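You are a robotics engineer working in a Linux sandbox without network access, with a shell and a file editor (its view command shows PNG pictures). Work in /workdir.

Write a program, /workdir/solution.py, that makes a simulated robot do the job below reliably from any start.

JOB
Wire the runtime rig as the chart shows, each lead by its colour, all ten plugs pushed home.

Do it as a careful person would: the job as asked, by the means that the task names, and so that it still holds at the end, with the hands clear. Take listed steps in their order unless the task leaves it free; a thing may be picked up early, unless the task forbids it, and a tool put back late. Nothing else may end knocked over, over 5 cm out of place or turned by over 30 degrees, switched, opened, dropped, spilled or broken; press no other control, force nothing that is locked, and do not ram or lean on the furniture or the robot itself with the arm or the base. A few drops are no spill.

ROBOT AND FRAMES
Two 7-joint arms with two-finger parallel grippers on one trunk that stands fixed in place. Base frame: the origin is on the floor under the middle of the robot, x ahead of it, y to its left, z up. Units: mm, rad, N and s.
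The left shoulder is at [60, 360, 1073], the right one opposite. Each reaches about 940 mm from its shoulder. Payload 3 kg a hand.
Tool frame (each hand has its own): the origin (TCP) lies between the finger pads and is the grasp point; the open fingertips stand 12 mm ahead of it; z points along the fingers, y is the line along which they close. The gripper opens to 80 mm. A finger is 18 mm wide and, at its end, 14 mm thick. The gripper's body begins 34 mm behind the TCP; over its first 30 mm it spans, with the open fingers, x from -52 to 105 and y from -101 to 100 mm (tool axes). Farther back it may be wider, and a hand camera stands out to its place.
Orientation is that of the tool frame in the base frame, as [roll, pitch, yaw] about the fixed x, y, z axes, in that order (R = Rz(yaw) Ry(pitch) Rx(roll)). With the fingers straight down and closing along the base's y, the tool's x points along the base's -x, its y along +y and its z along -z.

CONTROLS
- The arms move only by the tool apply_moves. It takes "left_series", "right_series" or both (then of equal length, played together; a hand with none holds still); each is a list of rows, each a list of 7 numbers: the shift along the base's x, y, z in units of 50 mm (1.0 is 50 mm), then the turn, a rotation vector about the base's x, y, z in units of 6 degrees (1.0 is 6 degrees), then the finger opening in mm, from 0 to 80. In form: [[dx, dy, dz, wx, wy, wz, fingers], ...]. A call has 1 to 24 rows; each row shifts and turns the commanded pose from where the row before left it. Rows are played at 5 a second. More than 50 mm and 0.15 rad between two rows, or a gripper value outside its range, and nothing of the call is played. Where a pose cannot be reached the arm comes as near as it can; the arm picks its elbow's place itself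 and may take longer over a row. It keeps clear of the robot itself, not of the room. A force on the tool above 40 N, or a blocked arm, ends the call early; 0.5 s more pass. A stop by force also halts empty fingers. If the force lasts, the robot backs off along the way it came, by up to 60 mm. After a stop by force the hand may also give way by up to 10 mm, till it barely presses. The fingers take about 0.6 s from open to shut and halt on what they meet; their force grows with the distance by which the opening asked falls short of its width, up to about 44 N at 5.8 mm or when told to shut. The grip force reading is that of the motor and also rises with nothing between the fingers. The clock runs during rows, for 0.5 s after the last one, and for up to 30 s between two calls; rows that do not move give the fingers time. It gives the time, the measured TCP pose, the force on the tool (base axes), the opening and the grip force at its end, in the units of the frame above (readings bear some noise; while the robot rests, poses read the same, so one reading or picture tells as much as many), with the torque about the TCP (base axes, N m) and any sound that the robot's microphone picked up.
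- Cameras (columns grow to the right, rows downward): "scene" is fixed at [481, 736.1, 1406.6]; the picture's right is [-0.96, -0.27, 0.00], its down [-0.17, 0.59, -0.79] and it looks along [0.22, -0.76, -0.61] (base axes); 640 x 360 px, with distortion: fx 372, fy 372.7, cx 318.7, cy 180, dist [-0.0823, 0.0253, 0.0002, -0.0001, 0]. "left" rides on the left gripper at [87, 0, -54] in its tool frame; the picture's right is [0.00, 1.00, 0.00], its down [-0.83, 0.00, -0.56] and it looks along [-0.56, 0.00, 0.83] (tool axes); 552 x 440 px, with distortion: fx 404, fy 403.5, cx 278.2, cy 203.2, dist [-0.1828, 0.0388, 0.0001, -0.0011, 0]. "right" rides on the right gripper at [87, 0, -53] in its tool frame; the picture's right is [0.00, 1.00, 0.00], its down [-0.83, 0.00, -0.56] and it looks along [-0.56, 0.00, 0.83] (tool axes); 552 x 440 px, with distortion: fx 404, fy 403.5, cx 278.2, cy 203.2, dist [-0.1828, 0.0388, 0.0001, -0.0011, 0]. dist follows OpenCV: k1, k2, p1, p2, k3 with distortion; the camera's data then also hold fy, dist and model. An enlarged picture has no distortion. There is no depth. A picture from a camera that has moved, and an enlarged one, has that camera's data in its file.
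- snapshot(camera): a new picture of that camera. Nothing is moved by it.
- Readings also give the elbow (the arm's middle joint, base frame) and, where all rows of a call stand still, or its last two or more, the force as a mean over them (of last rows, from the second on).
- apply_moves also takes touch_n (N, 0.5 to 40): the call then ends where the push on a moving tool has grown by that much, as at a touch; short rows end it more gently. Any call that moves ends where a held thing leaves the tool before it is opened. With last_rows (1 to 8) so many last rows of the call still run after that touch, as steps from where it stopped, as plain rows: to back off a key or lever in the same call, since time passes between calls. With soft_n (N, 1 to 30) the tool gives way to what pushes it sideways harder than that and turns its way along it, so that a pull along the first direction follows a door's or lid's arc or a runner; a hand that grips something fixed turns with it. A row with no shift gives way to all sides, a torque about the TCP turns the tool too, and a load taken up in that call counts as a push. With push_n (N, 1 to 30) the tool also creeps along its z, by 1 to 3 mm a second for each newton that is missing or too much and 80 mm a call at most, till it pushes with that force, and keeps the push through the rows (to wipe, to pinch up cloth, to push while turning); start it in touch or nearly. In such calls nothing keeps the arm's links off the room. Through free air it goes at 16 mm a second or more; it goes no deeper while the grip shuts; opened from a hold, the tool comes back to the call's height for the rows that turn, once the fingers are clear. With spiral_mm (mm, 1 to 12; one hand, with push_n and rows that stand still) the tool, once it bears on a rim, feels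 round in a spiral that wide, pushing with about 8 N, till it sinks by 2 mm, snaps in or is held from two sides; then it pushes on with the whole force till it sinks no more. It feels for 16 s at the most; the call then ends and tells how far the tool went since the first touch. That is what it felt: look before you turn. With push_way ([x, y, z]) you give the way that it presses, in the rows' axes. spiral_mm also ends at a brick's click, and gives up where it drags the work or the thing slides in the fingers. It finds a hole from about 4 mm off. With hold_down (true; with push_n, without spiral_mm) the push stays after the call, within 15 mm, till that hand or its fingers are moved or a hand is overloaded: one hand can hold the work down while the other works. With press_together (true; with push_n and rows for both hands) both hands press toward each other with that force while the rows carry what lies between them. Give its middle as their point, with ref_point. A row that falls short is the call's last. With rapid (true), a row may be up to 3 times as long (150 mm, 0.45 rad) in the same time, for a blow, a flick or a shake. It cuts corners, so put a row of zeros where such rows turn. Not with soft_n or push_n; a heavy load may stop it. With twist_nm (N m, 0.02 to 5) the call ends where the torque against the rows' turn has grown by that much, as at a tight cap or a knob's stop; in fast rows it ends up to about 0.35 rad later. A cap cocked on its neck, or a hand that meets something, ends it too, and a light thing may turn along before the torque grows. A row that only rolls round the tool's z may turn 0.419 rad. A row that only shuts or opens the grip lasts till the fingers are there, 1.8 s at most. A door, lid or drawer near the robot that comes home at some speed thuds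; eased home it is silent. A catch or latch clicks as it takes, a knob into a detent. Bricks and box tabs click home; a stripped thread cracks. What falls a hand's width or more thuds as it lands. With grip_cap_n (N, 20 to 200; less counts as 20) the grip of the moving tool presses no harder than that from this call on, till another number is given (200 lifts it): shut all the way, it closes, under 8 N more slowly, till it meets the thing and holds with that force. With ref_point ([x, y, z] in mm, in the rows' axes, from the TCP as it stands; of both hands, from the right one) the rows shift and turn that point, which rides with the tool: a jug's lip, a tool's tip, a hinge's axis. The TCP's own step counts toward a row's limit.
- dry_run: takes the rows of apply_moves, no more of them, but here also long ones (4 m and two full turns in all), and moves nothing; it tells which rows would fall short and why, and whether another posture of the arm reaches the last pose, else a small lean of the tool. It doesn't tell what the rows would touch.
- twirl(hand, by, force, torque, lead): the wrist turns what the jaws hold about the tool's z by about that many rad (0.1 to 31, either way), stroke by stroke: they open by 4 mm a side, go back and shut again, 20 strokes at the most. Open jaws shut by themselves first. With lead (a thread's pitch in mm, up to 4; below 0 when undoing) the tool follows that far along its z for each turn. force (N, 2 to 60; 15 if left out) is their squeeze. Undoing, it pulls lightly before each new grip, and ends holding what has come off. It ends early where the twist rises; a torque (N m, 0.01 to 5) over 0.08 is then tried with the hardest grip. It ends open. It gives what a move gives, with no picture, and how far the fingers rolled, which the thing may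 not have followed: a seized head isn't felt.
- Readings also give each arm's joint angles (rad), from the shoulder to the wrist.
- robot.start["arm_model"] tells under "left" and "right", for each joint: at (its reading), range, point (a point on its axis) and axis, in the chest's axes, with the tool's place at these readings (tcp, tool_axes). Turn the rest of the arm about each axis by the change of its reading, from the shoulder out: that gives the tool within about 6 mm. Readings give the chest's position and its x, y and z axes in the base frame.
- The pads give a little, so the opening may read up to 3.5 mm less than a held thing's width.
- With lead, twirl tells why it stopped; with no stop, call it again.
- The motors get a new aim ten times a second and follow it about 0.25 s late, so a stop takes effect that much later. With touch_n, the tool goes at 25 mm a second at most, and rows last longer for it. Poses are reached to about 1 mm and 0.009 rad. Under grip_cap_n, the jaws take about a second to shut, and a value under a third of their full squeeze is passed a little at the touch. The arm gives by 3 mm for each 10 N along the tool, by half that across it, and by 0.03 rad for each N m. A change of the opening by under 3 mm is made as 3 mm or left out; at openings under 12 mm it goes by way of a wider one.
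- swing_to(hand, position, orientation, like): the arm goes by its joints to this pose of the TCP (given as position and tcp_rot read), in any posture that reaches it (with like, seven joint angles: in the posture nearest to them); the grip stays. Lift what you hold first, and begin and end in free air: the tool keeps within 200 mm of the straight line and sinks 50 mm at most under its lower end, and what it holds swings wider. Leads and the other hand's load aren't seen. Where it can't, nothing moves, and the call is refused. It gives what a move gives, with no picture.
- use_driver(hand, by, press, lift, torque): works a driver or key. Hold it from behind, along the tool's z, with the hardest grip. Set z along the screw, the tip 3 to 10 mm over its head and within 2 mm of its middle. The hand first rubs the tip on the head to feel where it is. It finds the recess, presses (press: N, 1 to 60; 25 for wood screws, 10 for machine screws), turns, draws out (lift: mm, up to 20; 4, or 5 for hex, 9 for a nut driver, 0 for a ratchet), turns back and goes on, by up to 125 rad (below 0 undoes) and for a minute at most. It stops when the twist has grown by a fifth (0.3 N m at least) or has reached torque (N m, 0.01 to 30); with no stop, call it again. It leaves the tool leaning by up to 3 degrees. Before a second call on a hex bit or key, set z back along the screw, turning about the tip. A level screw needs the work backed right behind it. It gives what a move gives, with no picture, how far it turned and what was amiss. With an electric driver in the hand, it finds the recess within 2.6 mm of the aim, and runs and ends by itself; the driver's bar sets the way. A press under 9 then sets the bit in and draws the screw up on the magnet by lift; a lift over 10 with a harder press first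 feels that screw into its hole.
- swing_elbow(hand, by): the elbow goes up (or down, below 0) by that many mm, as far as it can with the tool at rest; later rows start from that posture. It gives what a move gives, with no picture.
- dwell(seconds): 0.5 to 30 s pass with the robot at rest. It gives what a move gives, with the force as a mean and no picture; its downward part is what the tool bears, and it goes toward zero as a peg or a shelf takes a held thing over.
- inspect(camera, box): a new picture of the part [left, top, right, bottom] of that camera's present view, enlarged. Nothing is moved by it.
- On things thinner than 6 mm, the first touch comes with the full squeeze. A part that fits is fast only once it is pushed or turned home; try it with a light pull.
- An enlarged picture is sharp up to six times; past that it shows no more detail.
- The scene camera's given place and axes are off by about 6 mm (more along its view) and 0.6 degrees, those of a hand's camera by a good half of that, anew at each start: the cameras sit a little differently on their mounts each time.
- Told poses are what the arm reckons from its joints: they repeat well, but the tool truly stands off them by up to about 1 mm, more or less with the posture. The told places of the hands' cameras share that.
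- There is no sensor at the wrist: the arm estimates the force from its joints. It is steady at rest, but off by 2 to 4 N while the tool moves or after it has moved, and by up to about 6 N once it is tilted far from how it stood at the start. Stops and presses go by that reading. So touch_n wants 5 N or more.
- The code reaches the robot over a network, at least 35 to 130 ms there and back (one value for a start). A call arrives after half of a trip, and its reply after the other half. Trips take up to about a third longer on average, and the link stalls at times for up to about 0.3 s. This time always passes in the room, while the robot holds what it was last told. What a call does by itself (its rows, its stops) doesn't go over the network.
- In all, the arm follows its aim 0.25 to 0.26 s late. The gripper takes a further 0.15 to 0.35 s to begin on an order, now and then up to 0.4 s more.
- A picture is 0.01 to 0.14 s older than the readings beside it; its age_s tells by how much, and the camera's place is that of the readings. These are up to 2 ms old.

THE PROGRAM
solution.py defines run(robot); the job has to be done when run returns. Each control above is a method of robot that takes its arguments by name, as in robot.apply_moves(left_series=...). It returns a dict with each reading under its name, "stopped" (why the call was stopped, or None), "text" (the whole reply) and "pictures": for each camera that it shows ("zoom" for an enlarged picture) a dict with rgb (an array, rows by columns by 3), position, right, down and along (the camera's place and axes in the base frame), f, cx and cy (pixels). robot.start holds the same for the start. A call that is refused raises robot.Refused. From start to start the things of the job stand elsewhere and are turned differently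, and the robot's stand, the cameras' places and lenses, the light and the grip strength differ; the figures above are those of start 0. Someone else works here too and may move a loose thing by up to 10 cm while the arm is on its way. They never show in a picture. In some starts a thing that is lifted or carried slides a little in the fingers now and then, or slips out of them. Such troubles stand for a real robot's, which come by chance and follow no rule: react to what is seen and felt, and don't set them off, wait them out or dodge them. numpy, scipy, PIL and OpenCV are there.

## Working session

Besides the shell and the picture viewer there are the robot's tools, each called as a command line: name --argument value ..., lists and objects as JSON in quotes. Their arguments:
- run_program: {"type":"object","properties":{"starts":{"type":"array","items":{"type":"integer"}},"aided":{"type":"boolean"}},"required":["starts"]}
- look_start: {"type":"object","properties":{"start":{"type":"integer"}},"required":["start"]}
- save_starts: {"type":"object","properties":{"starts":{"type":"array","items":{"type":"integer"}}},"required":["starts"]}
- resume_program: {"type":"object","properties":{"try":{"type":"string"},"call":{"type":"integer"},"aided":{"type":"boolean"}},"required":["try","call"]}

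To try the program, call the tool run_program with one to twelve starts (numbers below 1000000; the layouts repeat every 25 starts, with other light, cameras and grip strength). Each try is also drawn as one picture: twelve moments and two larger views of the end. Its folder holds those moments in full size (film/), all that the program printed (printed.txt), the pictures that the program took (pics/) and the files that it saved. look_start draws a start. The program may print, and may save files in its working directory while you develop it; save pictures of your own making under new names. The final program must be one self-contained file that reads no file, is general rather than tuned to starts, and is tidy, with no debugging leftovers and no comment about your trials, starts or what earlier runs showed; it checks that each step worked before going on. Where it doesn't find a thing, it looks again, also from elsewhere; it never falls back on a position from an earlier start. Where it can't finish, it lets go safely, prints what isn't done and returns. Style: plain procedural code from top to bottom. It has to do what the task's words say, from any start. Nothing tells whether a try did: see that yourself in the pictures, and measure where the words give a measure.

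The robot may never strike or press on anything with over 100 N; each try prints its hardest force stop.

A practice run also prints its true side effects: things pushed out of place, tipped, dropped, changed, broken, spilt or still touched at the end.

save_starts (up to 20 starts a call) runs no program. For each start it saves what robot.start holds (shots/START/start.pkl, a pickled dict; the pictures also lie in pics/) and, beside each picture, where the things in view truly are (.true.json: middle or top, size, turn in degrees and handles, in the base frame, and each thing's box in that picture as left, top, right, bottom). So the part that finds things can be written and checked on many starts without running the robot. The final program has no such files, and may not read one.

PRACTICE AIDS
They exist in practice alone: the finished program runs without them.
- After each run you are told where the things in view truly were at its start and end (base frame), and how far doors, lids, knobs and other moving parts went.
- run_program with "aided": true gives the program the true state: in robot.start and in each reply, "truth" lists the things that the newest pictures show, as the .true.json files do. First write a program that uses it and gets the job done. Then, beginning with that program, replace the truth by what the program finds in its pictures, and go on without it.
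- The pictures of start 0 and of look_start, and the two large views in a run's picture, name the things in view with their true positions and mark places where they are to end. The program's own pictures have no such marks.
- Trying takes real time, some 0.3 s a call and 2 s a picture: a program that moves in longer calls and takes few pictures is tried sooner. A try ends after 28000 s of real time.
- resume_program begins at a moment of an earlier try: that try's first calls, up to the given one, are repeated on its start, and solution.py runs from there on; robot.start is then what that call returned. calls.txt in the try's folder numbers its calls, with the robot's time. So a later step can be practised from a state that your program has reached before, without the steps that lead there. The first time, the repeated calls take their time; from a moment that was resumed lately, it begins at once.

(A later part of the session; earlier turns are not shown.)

```bash
cd /workdir && ls && wc -l src/* && cat build.sh && cat foot/dev.py && cat src/0_head.py src/a_kin.py
```

```text
__pycache__
build.sh
cam.py
dev.py
ed.py
foot
kin.py
km.py
lg.sh
lib0.py
mm.py
mont.py
pics
ps.py
rg.sh
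runs
shots
solution.py
src
st.py
start0
t1.py
t10.py
t11.py
t12.py
t13.py
t14.py
t15.py
t16.py
t17.py
t18.py
t19.py
t2.py
t3.py
t4.py
t5.py
t6.py
t7.py
t8.py
t9.py
t_cal.py
t_cal2.py
t_col.py
t_face.py
t_face2.py
t_kin.py
t_kin2.py
t_kin3.py
t_map.py
t_plug.py
tmp
   71 src/0_head.py
   60 src/a_kin.py
  145 src/b_arm.py
   63 src/b_cam.py
  161 src/c_box.py
  145 src/d_plug.py
  137 src/e_survey.py
  426 src/f_grip.py
  153 src/g_insert.py
  164 src/h_main.py
 1525 total
#!/bin/bash
# build.sh [footer]: concatenate src/*.py (+ a development footer) into solution.py; without a footer, the final build
cd /workdir
if [ -n "$1" ]; then cat src/*.py "$@" > solution.py
else cat src/*.py | grep -v '#D$' | sed 's/if not cell\["boxes"\] and not survey/if not survey/; s/ as refusal:/:/' | sed -e :a -e '/^\n*$/{$d;N;ba' -e '}' > solution.py; fi
python3 -m py_compile solution.py; wc -l solution.py


# ---- development aids
import pickle as _pk, copy as _cp, os as _os
np.set_printoptions(precision=1, suppress=True, linewidth=250)
_D = dict(truth=[], kept=[], log=open("log.txt", "w"), calls=0, cells={})
def log(*a):
    print(f"[{_D['calls']}]", *[str(x).replace("array","").replace("np.float64","").replace("  "," ") for x in a], file=_D["log"], flush=True)
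def show(x):
    if isinstance(x, list): return [np.r_[p["pose"] * [1, 1, 57.3], 100 * p["likeness"]].round(1).tolist() for p in x]
    return x and {k: v if isinstance(v, (str, tuple)) and k != "aim" else v[0].round().tolist() if k == "aim" else v[:2].round().tolist() if k == "pull" else round(float(v), 2) for k, v in x.items() if k not in ("pose", "thickness", "spots")}
def _slim(cell): return _cp.deepcopy({k: v for k, v in cell.items() if k not in ("robot", "now")})
def keep(tag, **k):
    if k.get("view") is None: return
    if "cell" in k: k["cell"] = _slim(k["cell"])
    if "grip" in k: k["grip"] = {a: b for a, b in k["grip"].items() if a != "spots"}
    k["view"] = dict(k["view"], rgb=cv2.imencode(".png", k["view"]["rgb"])[1])
    _D["kept"].append(dict(k, tag=tag, truth=_D["truth"], call=_D["calls"]))
def checkpoint(cell): _D["cells"][_D["calls"]] = _slim(cell); log("-- checkpoint")
def restore(cell):
    if RESUME is None: return cell
    cells = _pk.load(open(f"/workdir/runs/{RESUME[0]}/cells.pkl", "rb")); _D["calls"] = RESUME[1]
    return dict(cell, **cells[RESUME[1]])
def true_plugs(colour, raw=False):
    T = [t for t in _D["truth"] if t["name"] == colour + " plug"]
    if raw:
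        return [np.r_[t["centre"], (t["yaw"] + 270) % 360 - 180, t["tilt"]] for t in T]
    return [np.r_[np.array(t["centre"]) + heading(np.radians(t["yaw"] + 90)) * (6 - PLUGS[colour][2] / 2), (t["yaw"] + 270) % 360 - 180, t["tilt"] - 90].round().astype(int).tolist() for t in T]
def true_box(name):
    return [np.r_[(np.array(t["centre"]) - heading(np.radians(t["yaw"] + 90)) * t["size"][1] / 2)[:2], t["yaw"] + 90] for t in _D["truth"]
            if t["name"] == dict(supply="bench supply", driver="driver box", sphere="light sphere", logger="runtime logger")[name]]
class _Spy:
    def __init__(s, r): s._r = r; s.start = r.start; s.Refused = r.Refused
    def __getattr__(s, n):
        def f(**k):
            r = getattr(s._r, n)(**k)
            _D["calls"] += 1
            if r.get("pictures"): _D["truth"] = r.get("truth") or []
            if r.get("stopped") and "touch_n" not in k and "spiral_mm" not in k: log("!! STOP", n, r["stopped"][:120])
            for l in r["text"].split("\n"):
                if l.startswith("heard") and l != "heard: snap": log("!!", l)
            return r
        return f
_run = run
def run(robot):
    try:
        _run(_Spy(robot))
    finally:
        _pk.dump(_D["kept"], open("kept.pkl", "wb")); _pk.dump(_D["cells"], open("cells.pkl", "wb"))
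RESUME = None
"""Wire the runtime rig as its chart shows: five leads, ten plugs, each pushed home."""
import cv2
import numpy as np
from scipy.optimize import least_squares, minimize
from scipy.spatial.transform import Rotation

# Lengths are in mm, angles in rad, forces in N.
UP = np.array([0.0, 0.0, 1.0])
TABLE_Z = 740.0
SOCKET_Z = TABLE_Z + 42.0

# The chart: each lead's two sockets, the left one first.
WIRING = {
    "red": (("supply", "OUT +"), ("driver", "IN +")),
    "black": (("supply", "OUT -"), ("driver", "IN -")),
    "yellow": (("driver", "LED OUT"), ("sphere", "LED")),
    "green": (("sphere", "LUX"), ("logger", "CH 1")),
    "white": (("sphere", "TEMP"), ("logger", "CH 2")),
}

# Instruments: size (width, depth, height), colours, the title's width, and for each socket
# its place to the right of the face's middle, its kind and its label's width.
BOXES = {
    "supply": dict(size=(125, 170, 110), paint=(100, 103, 110), ink=(190, 190, 185), title=86, display=True,
                   sockets={"OUT -": (-28, "black", 37), "OUT +": (28, "red", 40)}),
    "driver": dict(size=(165, 120, 95), paint=(50, 50, 51), ink=(190, 190, 185), title=95, display=False,
                   sockets={"IN +": (-54, "red", 26), "IN -": (0, "black", 22), "LED OUT": (54, "barrel", 42)}),
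    "sphere": dict(size=(165, 160, 95), paint=(180, 180, 175), ink=(15, 15, 15), title=113, display=False,
                   sockets={"LED": (-54, "barrel", 28), "LUX": (0, "jack", 28), "TEMP": (54, "jack", 39)}),
    "logger": dict(size=(125, 120, 110), paint=(30, 62, 125), ink=(190, 190, 185), title=66, display=True,
                   sockets={"CH 1": (-28, "jack", 31), "CH 2": (28, "jack", 31)}),
}
# Sockets as rings from the outside in: (radius, colour).
SOCKET_RINGS = {
    "red": ((9.5, (150, 50, 45)), (3.15, (130, 130, 130)), (2.55, (45, 45, 45))),
    "black": ((9.5, (45, 45, 45)), (3.15, (130, 130, 130)), (2.55, (45, 45, 45))),
    "barrel": ((9.5, (140, 140, 140)), (3.4, (45, 45, 45))),
    "jack": ((9.5, (140, 140, 140)), (2.4, (45, 45, 45))),
}

# Plugs: a round body with a tapered boot behind it; (body radius, pin radius, pin length).
BODY = 30.0
BOOT = 12.0
PLUGS = {"red": (6.0, 2.0, 14.0), "black": (6.0, 2.0, 14.0), "yellow": (6.0, 2.75, 8.0),
         "green": (5.5, 1.75, 12.0), "white": (5.5, 1.75, 12.0)}
# Colours as the logarithm of their ratio to the bench top's colour.
TINTS = {"red": (0.15, -0.8, -0.9), "black": (-0.92, -0.92, -0.92), "yellow": (0.32, 0.13, -0.98),
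         "green": (-0.85, -0.1, -0.6), "white": (0.28, 0.28, 0.27),
         "bench": (0.0, 0.0, 0.0), "shadow": (-0.35, -0.35, -0.35)}

HANDS = {"left": ("supply", "driver"), "right": ("sphere", "logger")}
PLUG_LIKENESS = 0.52
CLEAR_LIKENESS = 0.63
FACE_LIKENESS = 0.75
SOCKET_LIKENESS = 0.65
SEATED_LIKENESS = 0.6
OPENING = 26.0
HOVER = 55.0
CARRY_Z = 815.0
STAND_OFF = 40.0
CABLE_REACH = 275.0
SHIFT_COST = 10.0
LANE = (115.0, 32.0)
BOX_SLIDE = 42.0
TILT = np.radians(44)
EASY_POSTURE = np.array([-0.4, 0.9, 0.8, 2.05, -1.9, 0.65, -1.35])
DOME_RADIUS = 60.0
ARM_RADIUS = 85.0
WALL_BEYOND_LOGGER = 285.0


# ---------------------------------------------------------------- geometry and arm postures

def turn(axis, angle):
    x, y, z = axis
    k = np.array([[0, -z, y], [z, 0, -x], [-y, x, 0]])
    return np.eye(3) + np.sin(angle) * k + (1 - np.cos(angle)) * k @ k


def heading(yaw):
    return np.array([np.cos(yaw), np.sin(yaw), 0.0])


def wrap(angle):
    return (angle + np.pi) % (2 * np.pi) - np.pi


def grip_axes(yaw, tilt=TILT, roll=0.0):
    """Tool axes with the fingers leaning forward by tilt and the camera on the far side."""
    return turn(UP, yaw) @ turn([1, 0, 0], roll) @ turn([0, 1, 0], -tilt) @ np.diag([1.0, -1.0, -1.0])


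def arm_chain(cell, hand, q):
    """Tool position and axes, and the joints' points and axes, at the joint angles q."""
    model = cell["arms"][hand]
    rot, shift = np.eye(3), cell["chest"].copy()
    points, axes = np.zeros((7, 3)), np.zeros((7, 3))
    for i in range(7):
        points[i] = rot @ model["point"][i] + shift
        axes[i] = rot @ model["axis"][i]
        rot = rot @ turn(model["axis"][i], q[i] - model["at"][i])
        shift = points[i] - rot @ model["point"][i]
    return rot @ model["tcp"] + shift, rot @ model["tool_axes"].T, points, axes


def posture(cell, hand, pos, rot):
    """Joint angles for a tool pose that keep off the joint limits and the wall, or None."""
    low, high = cell["arms"][hand]["range"].T
    q = EASY_POSTURE.copy()
    for _ in range(60):
        at, axes_now, points, axes = arm_chain(cell, hand, q)
        miss = np.r_[(pos - at) / 300, Rotation.from_matrix(rot @ axes_now.T).as_rotvec()]
        jacobian = np.vstack([np.cross(axes, at - points).T / 300, axes.T])
        under, over = np.exp(np.minimum((low - q) / 0.15, 1)), np.exp(np.minimum((q - high) / 0.15, 1))
        slope = 0.02 * (q - EASY_POSTURE) + 2 * (over - under)
        curve = np.diag(0.05 + 2 * (under + over) / 0.15)
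        gaps = points[:, 1] - cell["wall"] - ARM_RADIUS
        for joint in (3, 5, 6):
            lever = np.zeros(7)
            lever[:joint] = np.cross(axes[:joint], points[joint] - points[:joint])[:, 1] / 15
            weight = 0.3 * np.exp(min(-gaps[joint] / 15, 1))
            slope -= weight * lever
            curve += weight * np.outer(lever, lever)
        step = np.linalg.solve(curve + 1e4 * jacobian.T @ jacobian, 1e4 * jacobian.T @ miss - slope)
        q += step * min(1.0, 0.25 / max(np.abs(step).max(), 1e-9))
        if np.abs(step).max() < 5e-3:
            break
    fit = np.abs(miss).max() < 0.01 and np.minimum(q - low, high - q).min() > 0.1 and gaps[3:].min() > 0
    return q if fit else None
```

```bash
cd /workdir && cat src/b_arm.py src/b_cam.py src/c_box.py
```

```text
# ---------------------------------------------------------------- moving and looking

def tool_pose(cell, hand):
    now = cell["now"]
    return np.array(now[hand + "_position"]), Rotation.from_euler("xyz", now[hand + "_tcp_rot"]).as_matrix()


def arrived(cell, hand, pos, rot):
    at, axes = tool_pose(cell, hand)
    return np.linalg.norm(at - pos) < 4 and Rotation.from_matrix(rot @ axes.T).magnitude() < 0.04


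def glide(cell, hand, pos, rot, opening, stride=25.0, rest=0, **options):
    """Move the tool along a straight line; tells whether it got there."""
    start, axes = cell["aim"][hand]
    shift, spin = pos - start, Rotation.from_matrix(rot @ axes.T).as_rotvec()
    count = int(np.clip(np.ceil(max(np.linalg.norm(shift) / stride, np.linalg.norm(spin) / 0.07)), 1, 24 - rest))
    rows = [[*(shift / count / 50), *(np.degrees(spin) / count / 6), opening]] * count
    rows += [[0] * 6 + [opening]] * rest
    cell["now"] = cell["robot"].apply_moves(**{hand + "_series": rows}, **options)
    cell["aim"][hand] = tool_pose(cell, hand) if cell["now"]["stopped"] else (pos, rot)
    return not cell["now"]["stopped"] and arrived(cell, hand, pos, rot)


def corners(origin, axes, xs, ys, zs):
    return origin + np.stack(np.meshgrid(xs, ys, zs), axis=-1).reshape(-1, 3) @ axes.T


def hand_points(opening):
    """Points that fill the fingers, the gripper's body and its camera, in the tool frame."""
    half = opening / 2
    parts = [((-20, 20), (-101, 101), (-60, -34)), ((-30, 30), (-101, 101), (-95, -62)),
             ((-54, -30), (-18, 18), (-84, -47)), ((80, 104), (-14, 14), (-66, -54)), ((90, 113), (-14, 14), (-84, -68)),
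             ((-40, 40), (-40, 40), (-200, -200))]
    for side in (-1, 1):
        parts += [((-9, 9), (side * half, side * (half + 14)), (-6, 12)),
                  ((-9, 9), (side * (half + 3), side * (half + 20)), (-13, -13)),
                  ((-10, 10), (side * (half + 8), side * (half + 27)), (-34, -20))]
    return np.vstack([corners(0, np.eye(3), *[np.linspace(a, b, int(abs(b - a) / 13) + 2) for a, b in part])
                      for part in parts])


def solids(cell):
    """The instruments and the plugs in their sockets, as (origin, axes, low corner, high corner)."""
    found = []
    for name, pose in cell["boxes"].items():
        width, depth, height = BOXES[name]["size"]
        found.append((face_frame(pose)[0], turn(UP, pose[2]), (0, -width / 2, 0), (depth, width / 2, height)))
    for name, label in cell["plugged"]:
        pose = cell["boxes"][name]
        found += [(socket_point(pose, name, label), turn(UP, pose[2]), (-length, -radius, -radius), (0, radius, radius))
                  for length, radius in ((BODY, 6), (BODY + BOOT + 10, 4))]
    return found


def clearance(cell, points):
    """The least distance from these points to an instrument, a plug in its socket or the wall."""
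    least = points[:, 1].min() - cell["wall"]
    for origin, axes, low, high in solids(cell):
        local = (points - origin) @ axes
        least = min(least, np.linalg.norm(local - np.clip(local, low, high), axis=1).min())
    if "sphere" in cell["boxes"]:
        pose = cell["boxes"]["sphere"]
        dome = face_frame(pose)[0] + heading(pose[2]) * BOXES["sphere"]["size"][1] / 2 + UP * BOXES["sphere"]["size"][2]
        least = min(least, np.linalg.norm(points - dome, axis=1).min() - DOME_RADIUS)
    return least


def swing_is_clear(cell, hand, q_from, q_to, shape):
    """Whether the hand keeps off everything while the joints go from one posture to the other."""
    gaps = []
    for share in np.linspace(0, 1, 12):
        pos, rot = arm_chain(cell, hand, q_from + share * (q_to - q_from))[:2]
        points = pos + shape @ rot.T
        gaps.append(min(clearance(cell, points), points[:, 2].min() - TABLE_Z - 6))
    return min(gaps) >= min(12, gaps[0] - 1, gaps[-1] - 1)


def travel(cell, hand, pos, rot, load=()):
    """Swing the arm through free air to a pose, over the top where the straight way is not clear."""
    shape = np.vstack([hand_points(cell["now"][hand + "_gripper_width"]), *load])
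    here, axes = tool_pose(cell, hand)
    for height in (0, 830, 860) if len(load) else (0, 830, 860, 900, 980):
        route = [(np.r_[p[:2], height], r) for p, r in ((here, axes), (pos, rot)) if p[2] < height - 5] + [(pos, rot)]
        postures = [np.array(cell["now"][hand + "_joint angles"])] + [posture(cell, hand, *stop) for stop in route]
        if all(q is not None for q in postures) and all(
                swing_is_clear(cell, hand, a, b, shape) for a, b in zip(postures, postures[1:])):
            break
    else:
        log("travel: no route", hand, pos)  #D
        return False
    for (place, axes), q in zip(route, postures[1:]):
        try:
            cell["now"] = cell["robot"].swing_to(hand=hand, position=list(place), like=list(q),
                                                 orientation=list(Rotation.from_matrix(axes).as_euler("xyz")))
        except cell["robot"].Refused as refusal:
            log("travel refused", hand, place, refusal)  #D
            return False
        cell["aim"][hand] = tool_pose(cell, hand) if cell["now"]["stopped"] else (place, axes)
        if cell["now"]["stopped"] or not arrived(cell, hand, place, axes):
            log("travel failed", hand, place, tool_pose(cell, hand)[0], cell["now"]["stopped"])  #D
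            return False
    return True


def set_fingers(cell, hand, opening):
    glide(cell, hand, *cell["aim"][hand], opening, rest=2)
    return cell["now"][hand + "_gripper_width"]


def park(cell, hand):
    side = 1 if hand == "left" else -1
    place = np.array([520, max(400 * side, cell["wall"] + 200), 1010])
    return np.linalg.norm(tool_pose(cell, hand)[0] - place) < 30 or travel(cell, hand, place, grip_axes(0.3 * side, 0.5))


def make_room(cell, hand):
    """Park the other hand."""
    return park(cell, "right" if hand == "left" else "left")


def look(cell, hand, around=None):
    """A picture from a hand's camera; enlarged to the given points, if any."""
    if around is None:
        picture = cell["robot"].snapshot(camera=hand)["pictures"][hand]
    else:
        pixels = project(around[0], around[1])
        box = np.clip(np.r_[pixels.min(axis=0), pixels.max(axis=0)], 0, np.tile(around[0]["rgb"].shape[1::-1], 2))
        picture = cell["robot"].inspect(camera=hand, box=box.astype(int).tolist())["pictures"]["zoom"]
    return dict(corrected(picture, cell["fix"][hand]), hand=hand, tool=tool_pose(cell, hand),
                opening=cell["now"][hand + "_gripper_width"])


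def new_cell(robot):
    """All that the program knows of the robot and the rig."""
    arms = {hand: {key: np.array(value, float) for key, value in robot.start["arm_model"][hand].items()}
            for hand in HANDS}
    for model in arms.values():
        model["axis"] /= np.linalg.norm(model["axis"], axis=1)[:, None]
    cell = dict(robot=robot, now=robot.start, arms=arms, chest=np.array(robot.start["chest position"]),
                wall=-np.inf, boxes={}, plugged={}, last_seen={}, misses=[], fix={hand: np.zeros(6) for hand in HANDS})
    cell["aim"] = {hand: tool_pose(cell, hand) for hand in HANDS}
    return cell


# ---------------------------------------------------------------- cameras

def corrected(picture, fix):
    """The picture's camera, shifted and turned on its mount by fix (six numbers, in its own axes)."""
    axes = np.stack([picture["right"], picture["down"], picture["along"]], axis=1)
    return dict(picture, origin=picture["position"] + axes @ fix[:3],
                axes=axes @ Rotation.from_rotvec(fix[3:]).as_matrix())


def project(view, points):
    """Pixels of points in the base frame."""
    local = (np.asarray(points, float) - view["origin"]) @ view["axes"]
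    depth = np.maximum(local[..., 2], 1.0)
    x, y = local[..., 0] / depth, local[..., 1] / depth
    if "dist" in view:
        k1, k2, p1, p2, k3 = view["dist"]
        r = np.minimum(x * x + y * y, 1.6)
        scale = 1 + r * (k1 + r * (k2 + r * k3))
        x, y = (x * scale + 2 * p1 * x * y + p2 * (r + 2 * x * x),
                y * scale + p1 * (r + 2 * y * y) + 2 * p2 * x * y)
    return np.stack([view["f"] * x + view["cx"], view.get("fy", view["f"]) * y + view["cy"]], axis=-1)


def shows(view, point):
    pixel = project(view, point)
    return bool((pixel > 0).all() and (pixel < view["rgb"].shape[1::-1]).all())


def sample(view, points):
    """The picture's colours at a grid of points, and which of them it shows."""
    pixels = project(view, points).astype(np.float32)
    rows, columns = view["rgb"].shape[:2]
    seen = (pixels > 0).all(-1) & (pixels[..., 0] < columns - 1) & (pixels[..., 1] < rows - 1)
    colours = cv2.remap(view["rgb"], pixels[..., 0], pixels[..., 1], cv2.INTER_LINEAR,
                        borderMode=cv2.BORDER_REPLICATE)
    return colours.astype(np.float32), seen


def plane_grid(origin, across, down, columns, rows):
    return origin + np.asarray(columns)[None, :, None] * across + np.asarray(rows)[:, None, None] * down


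def likeness(image, template):
    """Correlation of a colour template with the image at every offset, each less its mean colour."""
    rows, columns = template.shape[:2]
    template = template - template.mean(axis=(0, 1))
    product = sum(cv2.matchTemplate(*pair, cv2.TM_CCORR) for pair in zip(cv2.split(image), cv2.split(template)))
    sums, squares = [table[rows:, columns:] - table[:-rows, columns:] - table[rows:, :-columns] + table[:-rows, :-columns]
                     for table in cv2.integral2(image, sdepth=cv2.CV_64F)]
    variance = (squares - sums ** 2 / (rows * columns)).sum(axis=-1)
    return product / np.sqrt(np.maximum(variance, 1e-6) * (template ** 2).sum())


def peak(scores):
    """Row and column of the highest score, to a fraction of a cell, and that score."""
    i, j = np.unravel_index(np.argmax(scores), scores.shape)
    place = [float(i), float(j)]
    for axis, (line, k) in enumerate(((scores[:, j], i), (scores[i], j))):
        if 0 < k < len(line) - 1:
            place[axis] += 0.5 * (line[k + 1] - line[k - 1]) / max(2 * line[k] - line[k - 1] - line[k + 1], 1e-9)
    return place[0], place[1], float(scores[i, j])


# ---------------------------------------------------------------- instruments and sockets
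# An instrument's pose is (x, y, yaw): the middle of its face and the way into it.

def face_frame(pose):
    """The foot of the face's middle and the direction to the right along the face."""
    return np.array([pose[0], pose[1], TABLE_Z]), heading(pose[2] - np.pi / 2)


def socket_point(pose, name, label):
    foot, right = face_frame(pose)
    return foot + right * BOXES[name]["sockets"][label][0] + UP * (SOCKET_Z - TABLE_Z)


def face_template(name, columns, heights):
    """How the face looks from straight ahead, with lettering as plain bars."""
    box = BOXES[name]
    u, v = np.meshgrid(columns, heights)
    paint, ink = np.array(box["paint"], np.float32), np.array(box["ink"], np.float32)
    soft = abs(columns[1] - columns[0])
    image = np.tile(paint, u.shape + (1,))

    def draw(inside, colour):
        image[:] += np.clip(inside / soft + 0.5, 0, 1)[..., None] * (np.array(colour, np.float32) - image)

    def bar(middle, width, low, high, colour):
        draw(np.minimum(width / 2 - abs(u - middle), np.minimum(v - low, high - v)), colour)

    lettering = 0.55 * paint + 0.45 * ink
    bar(0, box["title"], box["size"][2] - 17, box["size"][2] - 6, lettering)
    if box["display"]:
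        bar(0, 87, 71.5, 88, (18, 30, 20))
    for place, kind, label_width in box["sockets"].values():
        bar(place, label_width, 55.5, 65.5, lettering)
        for radius, colour in SOCKET_RINGS[kind]:
            draw(radius - np.hypot(u - place, v - (SOCKET_Z - TABLE_Z)), colour)
    return image


def unshaded(image):
    """An image's pattern without its lighting: each column less its mean and its slope."""
    image = np.log(cv2.GaussianBlur(image, (0, 0), 1.0) + 20)
    ramp = np.linspace(-1, 1, len(image), dtype=np.float32)[:, None, None]
    return image - image.mean(axis=0) - ramp * (image * ramp).sum(axis=0) / (ramp ** 2).sum()


def find_faces(view, names):
    """Search a picture for the instruments' faces; gives the poses of those that it shows."""
    heights = np.arange(106, 20, -2.0)
    columns = np.arange(-340, 340, 2.0)
    spans = {n: np.arange(-BOXES[n]["size"][0] / 2 + 3, BOXES[n]["size"][0] / 2 - 2, 2.0) for n in names}
    rows = {n: heights < BOXES[n]["size"][2] - 3 for n in names}
    templates = {n: unshaded(face_template(n, spans[n], heights[rows[n]])) for n in names}
    best = {n: (0.0, None) for n in names}
    for yaw in np.radians(np.arange(-24, 25, 8)):
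        for x in np.arange(560, 920, 3.0):
            foot, right = face_frame((x, view["origin"][1], yaw))
            strip, seen = sample(view, plane_grid(foot, right, UP, columns, heights))
            for n in names:
                width = len(spans[n])
                scores = likeness(unshaded(strip[rows[n]]), templates[n])[0]
                scores *= seen[-1, :1 - width] & seen[-1, width - 1:]
                k = int(np.argmax(scores))
                if scores[k] > best[n][0]:
                    middle = foot + right * (columns[k] - spans[n][0])
                    best[n] = (float(scores[k]), np.array([middle[0], middle[1], yaw]))

    def face_patch(trial, n):
        foot, right = face_frame(trial * [1, 1, 0.02])
        return sample(view, plane_grid(foot, right, UP, spans[n], heights[rows[n]]))[0]

    def unlikeness(trial, n):
        return -likeness(unshaded(face_patch(trial, n)), templates[n])[0, 0]

    faces = {}
    for n, (score, pose) in best.items():
        if score > 0:
            first = pose / [1, 1, 0.02]
            fit = minimize(unlikeness, first, args=(n,), method="Nelder-Mead",
                           options=dict(initial_simplex=first + 2 * np.eye(4, 3), xatol=0.1, fatol=1e-3))
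            tint = np.log((np.median(face_patch(fit.x, n), axis=(0, 1)) + 5) / np.add(BOXES[n]["paint"], 5))
            log("face", n, -fit.fun, tint)  #D
            if -fit.fun > FACE_LIKENESS and np.ptp(tint) < 0.95:
                faces[n] = fit.x * [1, 1, 0.02]
    return faces


def find_socket(view, pose, name, label, reach):
    """A socket's middle, sought within reach of where the pose puts it, or None."""
    place, kind, _ = BOXES[name]["sockets"][label]
    disc_shows = np.linalg.norm(np.subtract(SOCKET_RINGS[kind][0][1], BOXES[name]["paint"])) > 30
    step, half, rise = 0.25, 11.0 if disc_shows else 6.0, 5.0
    span, columns, rows = [np.arange(-half - more, half + more + step / 2, step) for more in (0, reach, rise)]
    template = cv2.GaussianBlur(face_template(name, place + span, SOCKET_Z - TABLE_Z - span), (0, 0), 1.5)
    right = face_frame(pose)[1]
    best, point = SOCKET_LIKENESS, None
    for depth in np.arange(-reach, reach + 0.1, 3.0):
        middle = socket_point(pose, name, label) + heading(pose[2]) * depth
        patch, seen = sample(view, plane_grid(middle, right, -UP, columns, rows))
        scores = likeness(cv2.GaussianBlur(patch, (0, 0), 1.0), template)
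        row, column, score = peak(scores)
        i, j = int(row), int(column)
        if score > best and 0 < i < scores.shape[0] - 1 and 0 < j < scores.shape[1] - 1 \
                and seen[i:i + len(span), j:j + len(span)].all():
            ray = middle + right * (column * step - reach) - UP * (row * step - rise) - view["origin"]
            best, point = score, view["origin"] + ray * (SOCKET_Z - view["origin"][2]) / ray[2]
    return point


def face_yaw(view, pose, name):
    """An instrument's yaw, from the direction in which its foot makes the sharpest line on the bench."""
    half = BOXES[name]["size"][0] / 2 - 8
    span, depths = np.arange(-half, half), np.arange(-14, 14, 0.25)
    yaws, sharpness = pose[2] + np.radians(np.arange(-6, 6.1, 0.25)), []
    for yaw in yaws:
        foot, right = face_frame((pose[0], pose[1], yaw))
        strip, seen = sample(view, plane_grid(foot, right, heading(yaw), span, depths))
        steps = np.diff(np.log(strip + 5), axis=0)[:, seen.all(axis=0)]
        sharpness.append((steps.mean(axis=1) ** 2).sum() if steps.shape[1] > 40 else 0.0)
    index = int(np.argmax(sharpness))
    return yaws[index] if 0 < index < len(yaws) - 1 else pose[2]


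def sight_sockets(cell, view, name, reach):
    """The open sockets of an instrument that a picture shows: {label: point}."""
    pose = cell["boxes"][name]
    points = {label: find_socket(view, pose, name, label, reach) for label in BOXES[name]["sockets"]
              if (name, label) not in cell["plugged"] and shows(view, socket_point(pose, name, label))}
    return {label: point for label, point in points.items() if point is not None}


def follow_box(cell, view, name):
    """Bring an instrument's pose up to date, as pushes make it slide; gives the sockets seen."""
    points = sight_sockets(cell, view, name, 18)
    if points:
        pose = cell["boxes"][name]
        pose = np.r_[pose[:2], face_yaw(view, pose, name)]
        shift = np.median([point - socket_point(pose, name, label) for label, point in points.items()], axis=0)
        cell["boxes"][name] = pose + shift * [1, 1, 0]
    return points


def calibrate(cell, sightings):
    """Fit the instruments' poses and the cameras' mounts to sightings of sockets; gives the misfits."""
    first = np.concatenate([cell["boxes"][name] for name in BOXES] + [np.zeros(6) for _ in HANDS])
    spread = np.array([15, 15, 0.03] * len(BOXES) + [4, 4, 7, 0.008, 0.008, 0.008] * len(HANDS))

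    def unpack(values):
        poses, fixes = np.split(values, [3 * len(BOXES)])
        return dict(zip(BOXES, poses.reshape(-1, 3))), dict(zip(HANDS, fixes.reshape(-1, 6)))

    def misfit(steps):
        poses, fixes = unpack(first + steps * spread)
        return np.concatenate([project(corrected(s["view"], fixes[s["view"]["hand"]]),
                                       socket_point(poses[s["name"]], s["name"], s["label"])) - s["pixel"]
                               for s in sightings] + [0.7 * steps])

    fit = least_squares(misfit, np.zeros(len(first)), loss="soft_l1", f_scale=1.5)
    cell["boxes"], cell["fix"] = unpack(first + fit.x * spread)
    return np.abs(fit.fun[:2 * len(sightings)]).reshape(-1, 2).max(axis=1)
```

```bash
cd /workdir && cat src/d_plug.py src/e_survey.py
```

```text
# ---------------------------------------------------------------- loose plugs
# A plug's pose is (x, y, yaw): the middle of its body and the way its pin points.

def hidden(cell, view, points):
    """Which points the fingers, the instruments or the plugs in them hide from a hand's camera."""
    blocks = [(origin, axes, np.array(low) - 1.5, np.array(high) + 1.5) for origin, axes, low, high in solids(cell)]
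    half = view["opening"] / 2
    for side in (-1, 1):
        blocks += [(*view["tool"], (-10, side * (half + inner), near), (10, side * (half + outer), far))
                   for inner, outer, near, far in ((-1, 16, -7, 13), (2, 25, -17, -7), (6, 34, -28, -17))]
    covered = np.zeros(points.shape[:-1], bool)
    for origin, axes, low, high in blocks:
        start, rays = (view["origin"] - origin) @ axes, (points - view["origin"]) @ axes + 1e-9
        crossings = (low - start) / rays, (high - start) / rays
        enter, leave = np.minimum(*crossings).max(axis=-1), np.maximum(*crossings).min(axis=-1)
        covered |= np.maximum(enter, 0) < np.minimum(leave, 1)
    return covered


def tint_shares(tint):
    """How much each pixel looks like each of the tints."""
    weights = {}
    for name, typical in TINTS.items():
        off = tint - np.array(typical, np.float32)
        brighter = off.mean(-1)
        colourful = np.ptp(typical) > 0.5
        distance = ((off - brighter[..., None]) ** 2).sum(-1) + (0.3 if colourful else 1.5) * brighter ** 2
        weights[name] = np.exp(-np.minimum(distance / 0.04, 60))
    total = sum(weights.values())
    return {name: weight / total for name, weight in weights.items()}


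def bench_map(cell, view):
    """The bench from above, a cell a millimetre: how much each cell looks like each tint.

    Under "leads" white and black count only at crisp edges, which patches of light and shadow lack.
    """
    height = view["origin"][2] - TABLE_Z
    steps = np.arange(-int(0.85 * height), int(0.85 * height) + 1)
    corner = np.r_[view["origin"][:2].round() + steps[0], TABLE_Z + 6]
    grid = plane_grid(corner, heading(0), heading(np.pi / 2), steps - steps[0], steps - steps[0])
    colours, seen = sample(view, grid)
    seen[seen] = ~hidden(cell, view, grid[seen])
    crisp = cv2.dilate(cv2.morphologyEx(np.log(colours.mean(-1) + 2), cv2.MORPH_GRADIENT, np.ones((3, 3))), np.ones((3, 3)))
    greyish = seen & (colours[..., 0] < 1.4 * colours[..., 2])
    usual = np.median(colours[greyish], axis=0) if greyish.any() else np.full(3, 128.0)
    colours[~seen] = usual
    near, wide = [cv2.medianBlur(colours.astype(np.uint8), size) + 2.0 for size in (45, 91)]
    tint = np.log((colours + 2) / np.where(near.mean(-1, keepdims=True) > 0.8 * wide.mean(-1, keepdims=True), near, 0.8 * wide))
    unusual = np.log(wide / (usual + 2))
    beyond = cv2.dilate(((np.ptp(unusual, axis=-1) > 0.25) | (unusual.mean(-1) < -0.6)).astype(np.uint8), np.ones((9, 9)))
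    layers = {name: (share * seen).astype(np.float32) for name, share in tint_shares(tint).items()}
    layers["black"] *= np.clip(tint.mean(-1) / TINTS["black"][0], 0, 1)
    leads = dict(layers, white=layers["white"] * np.clip(crisp / 0.1 - 1.4, 0, 1),
                 black=layers["black"] * np.clip(crisp / 0.2 - 1.6, 0, 1))
    return dict(layers, leads=leads, corner=corner[:2], doubt=np.where(seen, 0.12 * beyond, 0.7).astype(np.float32))


def map_values(bench, layer, points):
    cells = (points[..., :2] - bench["corner"]).astype(np.float32)
    return cv2.remap(layer, cells[..., 0], cells[..., 1], cv2.INTER_LINEAR)


def plug_outline(colour, along, across):
    """How far inside a plug's outline these places lie, reckoned from the middle of its body."""
    behind = -BODY / 2 - along
    body = np.minimum(BODY / 2 - abs(along), PLUGS[colour][0] - abs(across))
    tail = np.minimum(np.interp(behind, (0, BOOT), (3.7, 2.2)) - abs(across), BODY / 2 - along)
    return np.maximum(body, tail)


def plug_weights(colour, along, across):
    """Weights that sum a tint's layer to 1 over a plug, and to less over anything longer or thinner."""
    depth = plug_outline(colour, along, across)
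    weights = np.clip(2 * depth, -1, 1) * (depth > -4) * (along > -BODY / 2 - BOOT - 8)
    weights *= np.where((abs(along) > BODY / 2) & (depth < 0) & (abs(across) > 2), 2.5, 1.0)
    weights *= np.where((abs(across) < 2) & (depth > 0), 0.5, 1.0)
    return (weights / weights[weights > 0].sum()).astype(np.float32)


def plug_grid(pose, along, across):
    return plane_grid(np.r_[pose[:2], 0], heading(pose[2]), heading(pose[2] + np.pi / 2), along, across)


def distinct(plugs):
    """The plugs, the clearest first, without those that repeat a clearer one."""
    kept = []
    for plug in sorted(plugs, key=lambda found: -found["likeness"]):
        if all(np.linalg.norm(plug["pose"][:2] - other["pose"][:2]) > 9 for other in kept):
            kept.append(plug)
    return kept


def find_plugs(bench, colour):
    """Poses of the loose plugs of a colour, the clearest first."""
    others = sum(bench[name] for name in WIRING if name not in (colour, "black"))
    cables = cv2.morphologyEx(others, cv2.MORPH_TOPHAT, cv2.getStructuringElement(cv2.MORPH_ELLIPSE, (9, 9)))
    layers = bench[colour] + 0.7 * cables, np.maximum(bench[colour], bench["doubt"])
    coarse = [cv2.blur(layer, (3, 3))[::2, ::2] for layer in layers]
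    x, y = np.meshgrid(np.arange(-38.0, 39), np.arange(-38.0, 39))
    yaws, scores = np.radians(np.arange(0, 360, 12)), []
    for yaw in yaws:
        weights = plug_weights(colour, x * np.cos(yaw) + y * np.sin(yaw), y * np.cos(yaw) - x * np.sin(yaw))
        weights = 4 * cv2.blur(weights, (2, 2))[::2, ::2]
        scores.append(cv2.filter2D(coarse[0], -1, weights.clip(0)) + cv2.filter2D(coarse[1], -1, weights.clip(None, 0)))
    best, best_yaw = np.max(scores, axis=0), yaws[np.argmax(scores, axis=0)]
    along, across = np.arange(-36, 20, 0.5), np.arange(-10, 10.1, 0.5)
    weights = plug_weights(colour, *np.meshgrid(along, across))

    def unlikeness(trial):
        points = plug_grid(trial * [1, 1, 0.05], along, across)
        return -(weights * np.where(weights > 0, *[map_values(bench, layer, points) for layer in layers])).sum()

    plugs = []
    for _ in range(5):
        row, column = np.unravel_index(np.argmax(best), best.shape)
        if best[row, column] < 0.65 * PLUG_LIKENESS:
            break
        cv2.circle(best, (int(column), int(row)), 6, 0, -1)
        starts = [np.r_[bench["corner"] + (2 * column, 2 * row), (best_yaw[row, column] + flip) / 0.05]
                  for flip in (0, np.pi)]
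        fits = [minimize(unlikeness, first, method="Nelder-Mead",
                         options=dict(initial_simplex=first + np.eye(4, 3), xatol=0.1, fatol=1e-3)) for first in starts]
        fit, reverse = sorted(fits, key=lambda found: found.fun)
        if -fit.fun > PLUG_LIKENESS and reverse.fun - fit.fun > 0.08:
            plugs.append(dict(colour=colour, pose=np.r_[fit.x[:2], wrap(fit.x[2] * 0.05)], likeness=-fit.fun))
    return distinct(plugs)


def cable_course(plug):
    """Poses along the cable behind a plug, 5 mm apart, each turned toward the plug."""
    layer = cv2.GaussianBlur(plug["bench"]["leads"][plug["colour"]], (0, 0), 1.0)
    yaw = plug["pose"][2]
    place = plug["pose"][:2] - heading(yaw)[:2] * (BODY / 2 + BOOT)
    bends, course, covered = np.radians(np.arange(-36, 37, 3)), [], 0
    while len(course) < 28 and covered < 4:
        ways = np.stack([np.cos(yaw + bends), np.sin(yaw + bends)], axis=1)
        support = map_values(plug["bench"], layer, place - ways[:, None] * np.arange(2.0, 13)[:, None]).mean(axis=1)
        best = np.argmax(support - 0.1 * abs(bends))
        covered = covered + 1 if support[best] < 0.25 else 0
        place, yaw = place - 5 * ways[best], yaw + bends[best]
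        course.append(np.r_[place, yaw])
    return course[:len(course) - covered]


# ---------------------------------------------------------------- survey

def overview(cell, hand, y, nearer=0.0):
    """Bring a hand high over the bench at y and take a picture."""
    face = min(cell["boxes"].values(), key=lambda pose: abs(pose[1] - y))
    place = np.array([face[0] - 210 + nearer, max(y, cell["wall"] + 230), 950])
    if make_room(cell, hand) and travel(cell, hand, place, grip_axes(0.1 if hand == "left" else -0.1)):
        return look(cell, hand)
    return None


def survey(cell):
    """Find the four instruments, and from their sockets how the hands' cameras really sit."""
    views = []
    for hand, names in HANDS.items():
        side = 1 if hand == "left" else -1
        axes = turn([0, 1, 0], -0.25) @ np.diag([-1.0, 1.0, -1.0])
        for x, y in ((500, 190), (560, 270), (560, 130), (460, 300), (620, 200)):
            missing = [name for name in names if name not in cell["boxes"]]
            if missing and glide(cell, hand, np.array([x, side * y - 25.0, 1030]), axes, 80, stride=40):
                views.append(look(cell, hand))
                cell["boxes"].update(find_faces(views[-1], missing))
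    if len(cell["boxes"]) < len(BOXES):
        return False
    cell["wall"] = cell["boxes"]["logger"][1] - WALL_BEYOND_LOGGER
    for hand in ("right", "left"):
        views += [overview(cell, hand, cell["boxes"][name][1], nearer=25) for name in HANDS[hand]]
    views = [view for view in views if view is not None]
    for reach in (18, 6):
        sightings = [dict(view=view, name=name, label=label, pixel=project(view, point)) for view in views
                     for name in BOXES for label, point in sight_sockets(cell, view, name, reach).items()]
        if len(sightings) < 12:
            return False
        misfit = calibrate(cell, sightings)
        views = [corrected(view, cell["fix"][view["hand"]]) for view in views]
    log("calibrated", len(sightings), round(misfit.max(), 2), {n: p * [1, 1, 57.3] for n, p in cell["boxes"].items()})  #D
    for view in views[-4:]:
        bench = bench_map(cell, view)
        for colour in WIRING:
            if colour not in cell["last_seen"] and bench[colour].sum() > 1500:
                plugs = [plug for plug in find_plugs(bench, colour) if plug["likeness"] > CLEAR_LIKENESS]
                if len(plugs) == 2:
                    cell["last_seen"][colour] = np.mean([plug["pose"][1] for plug in plugs])
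    return np.median(misfit) < 1.5


def open_sockets(cell, colour):
    return [socket for socket in WIRING[colour] if socket not in cell["plugged"]]


def socket_place(cell, socket):
    return socket_point(cell["boxes"][socket[0]], *socket)


def nearer_hand(y):
    return "left" if y > 0 else "right"


def check_box(cell, view, name):
    """See that an instrument stands where it did, and search the picture for it if it does not."""
    middle = face_frame(cell["boxes"][name])[0] + UP * 75
    unplugged = any((name, label) not in cell["plugged"] for label in BOXES[name]["sockets"])
    if unplugged and not follow_box(cell, view, name) and shows(view, middle):
        log("BOX SEARCH", name, true_box(name))  #D
        cell["boxes"].update(find_faces(view, [name]))
        follow_box(cell, view, name)


def rig_yaw(cell):
    return float(np.median([pose[2] for pose in cell["boxes"].values()]))


def back_up(cell, name):
    """Ease an instrument back with two fingertips until the riser behind it holds it."""
    pose, yaw = cell["boxes"][name], rig_yaw(cell)
    hand, way, rot, opening = nearer_hand(pose[1]), heading(yaw), grip_axes(yaw), 60.0
    touch = face_frame(pose)[0] + UP * 62 - way * (15 + (opening / 2 + 14) * abs(np.tan(pose[2] - yaw)))
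    if not make_room(cell, hand):
        return
    set_fingers(cell, hand, opening)
    if not travel(cell, hand, touch - way * 25, rot) or not glide(cell, hand, touch - way * 2, rot, opening, stride=6):
        return
    idle, force, slide = np.array(cell["now"][hand + "_force"]), 0.0, 0.0
    while force < 18 and slide < BOX_SLIDE and not cell["now"]["stopped"]:
        glide(cell, hand, cell["aim"][hand][0] + way * 1.6, rot, opening)
        force = (idle - cell["now"][hand + "_force"]) @ way
        slide = (tool_pose(cell, hand)[0] - face_frame(pose)[0]) @ way + 15
        log(f"   back {slide:.1f} F {force:.1f}")  #D
    glide(cell, hand, cell["aim"][hand][0] - way * 30, rot, opening, stride=10)
    cell["boxes"][name] = np.r_[pose[:2] + way[:2] * max(slide, 0), yaw if slide > -2 else pose[2]]
    view = overview(cell, hand, pose[1], nearer=25)
    if view is not None:
        check_box(cell, view, name)
    log("BACKED", name, cell["boxes"][name] * [1, 1, 57.3], true_box(name))  #D


def steady_boxes(cell):
    """Back up the light instruments that stand out of line, as they would slide and turn under a plug."""
    def depth(name):
        return cell["boxes"][name][:2] @ heading(rig_yaw(cell))[:2]

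    for name in sorted(("driver", "sphere", "logger"), key=depth):
        if depth(name) < max(map(depth, BOXES)) - 4:
            back_up(cell, name)


def misses_at(cell, place, reach):
    """How often a grasp within reach of this place has failed."""
    return sum(np.linalg.norm(miss - place[:2]) < reach for miss in cell["misses"])


def seek(cell, colour):
    """Look for a lead's loose plugs: where they were seen last, then along the whole bench."""
    wanted = len(open_sockets(cell, colour))
    first = cell["last_seen"].get(colour, np.mean([socket_place(cell, socket)[1] for socket in WIRING[colour]]))
    right_end, left_end = cell["boxes"]["logger"][1] - 60, cell["boxes"]["supply"][1] + 90
    stands = ((0, 10), (90, 60), (-90, 60), (0, -70), (0, 110), (250, 0), (-250, 0), (420, 0), (-420, 0))
    plugs = []
    for count, (shift, nearer) in enumerate(stands):
        y = float(np.clip(first + shift, right_end, left_end))
        view = overview(cell, nearer_hand(y), y, nearer)
        if view is None:
            continue
        for name, _ in open_sockets(cell, colour):
            check_box(cell, view, name)
        bench = bench_map(cell, view)
        found = [dict(plug, bench=bench, likeness=plug["likeness"] - 0.04 * misses_at(cell, plug["pose"], 16))
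                 for plug in find_plugs(bench, colour)]
        plugs = distinct(plugs + found)[:wanted]
        keep("seek", view=view, colour=colour, cell=cell)  #D
        log("seek", colour, round(y), show(found), "true", true_plugs(colour))  #D
        clear = sum(plug["likeness"] > CLEAR_LIKENESS for plug in plugs)
        if clear == wanted or (clear and count >= 2) or (plugs and count >= 4):
            break
    return plugs
```

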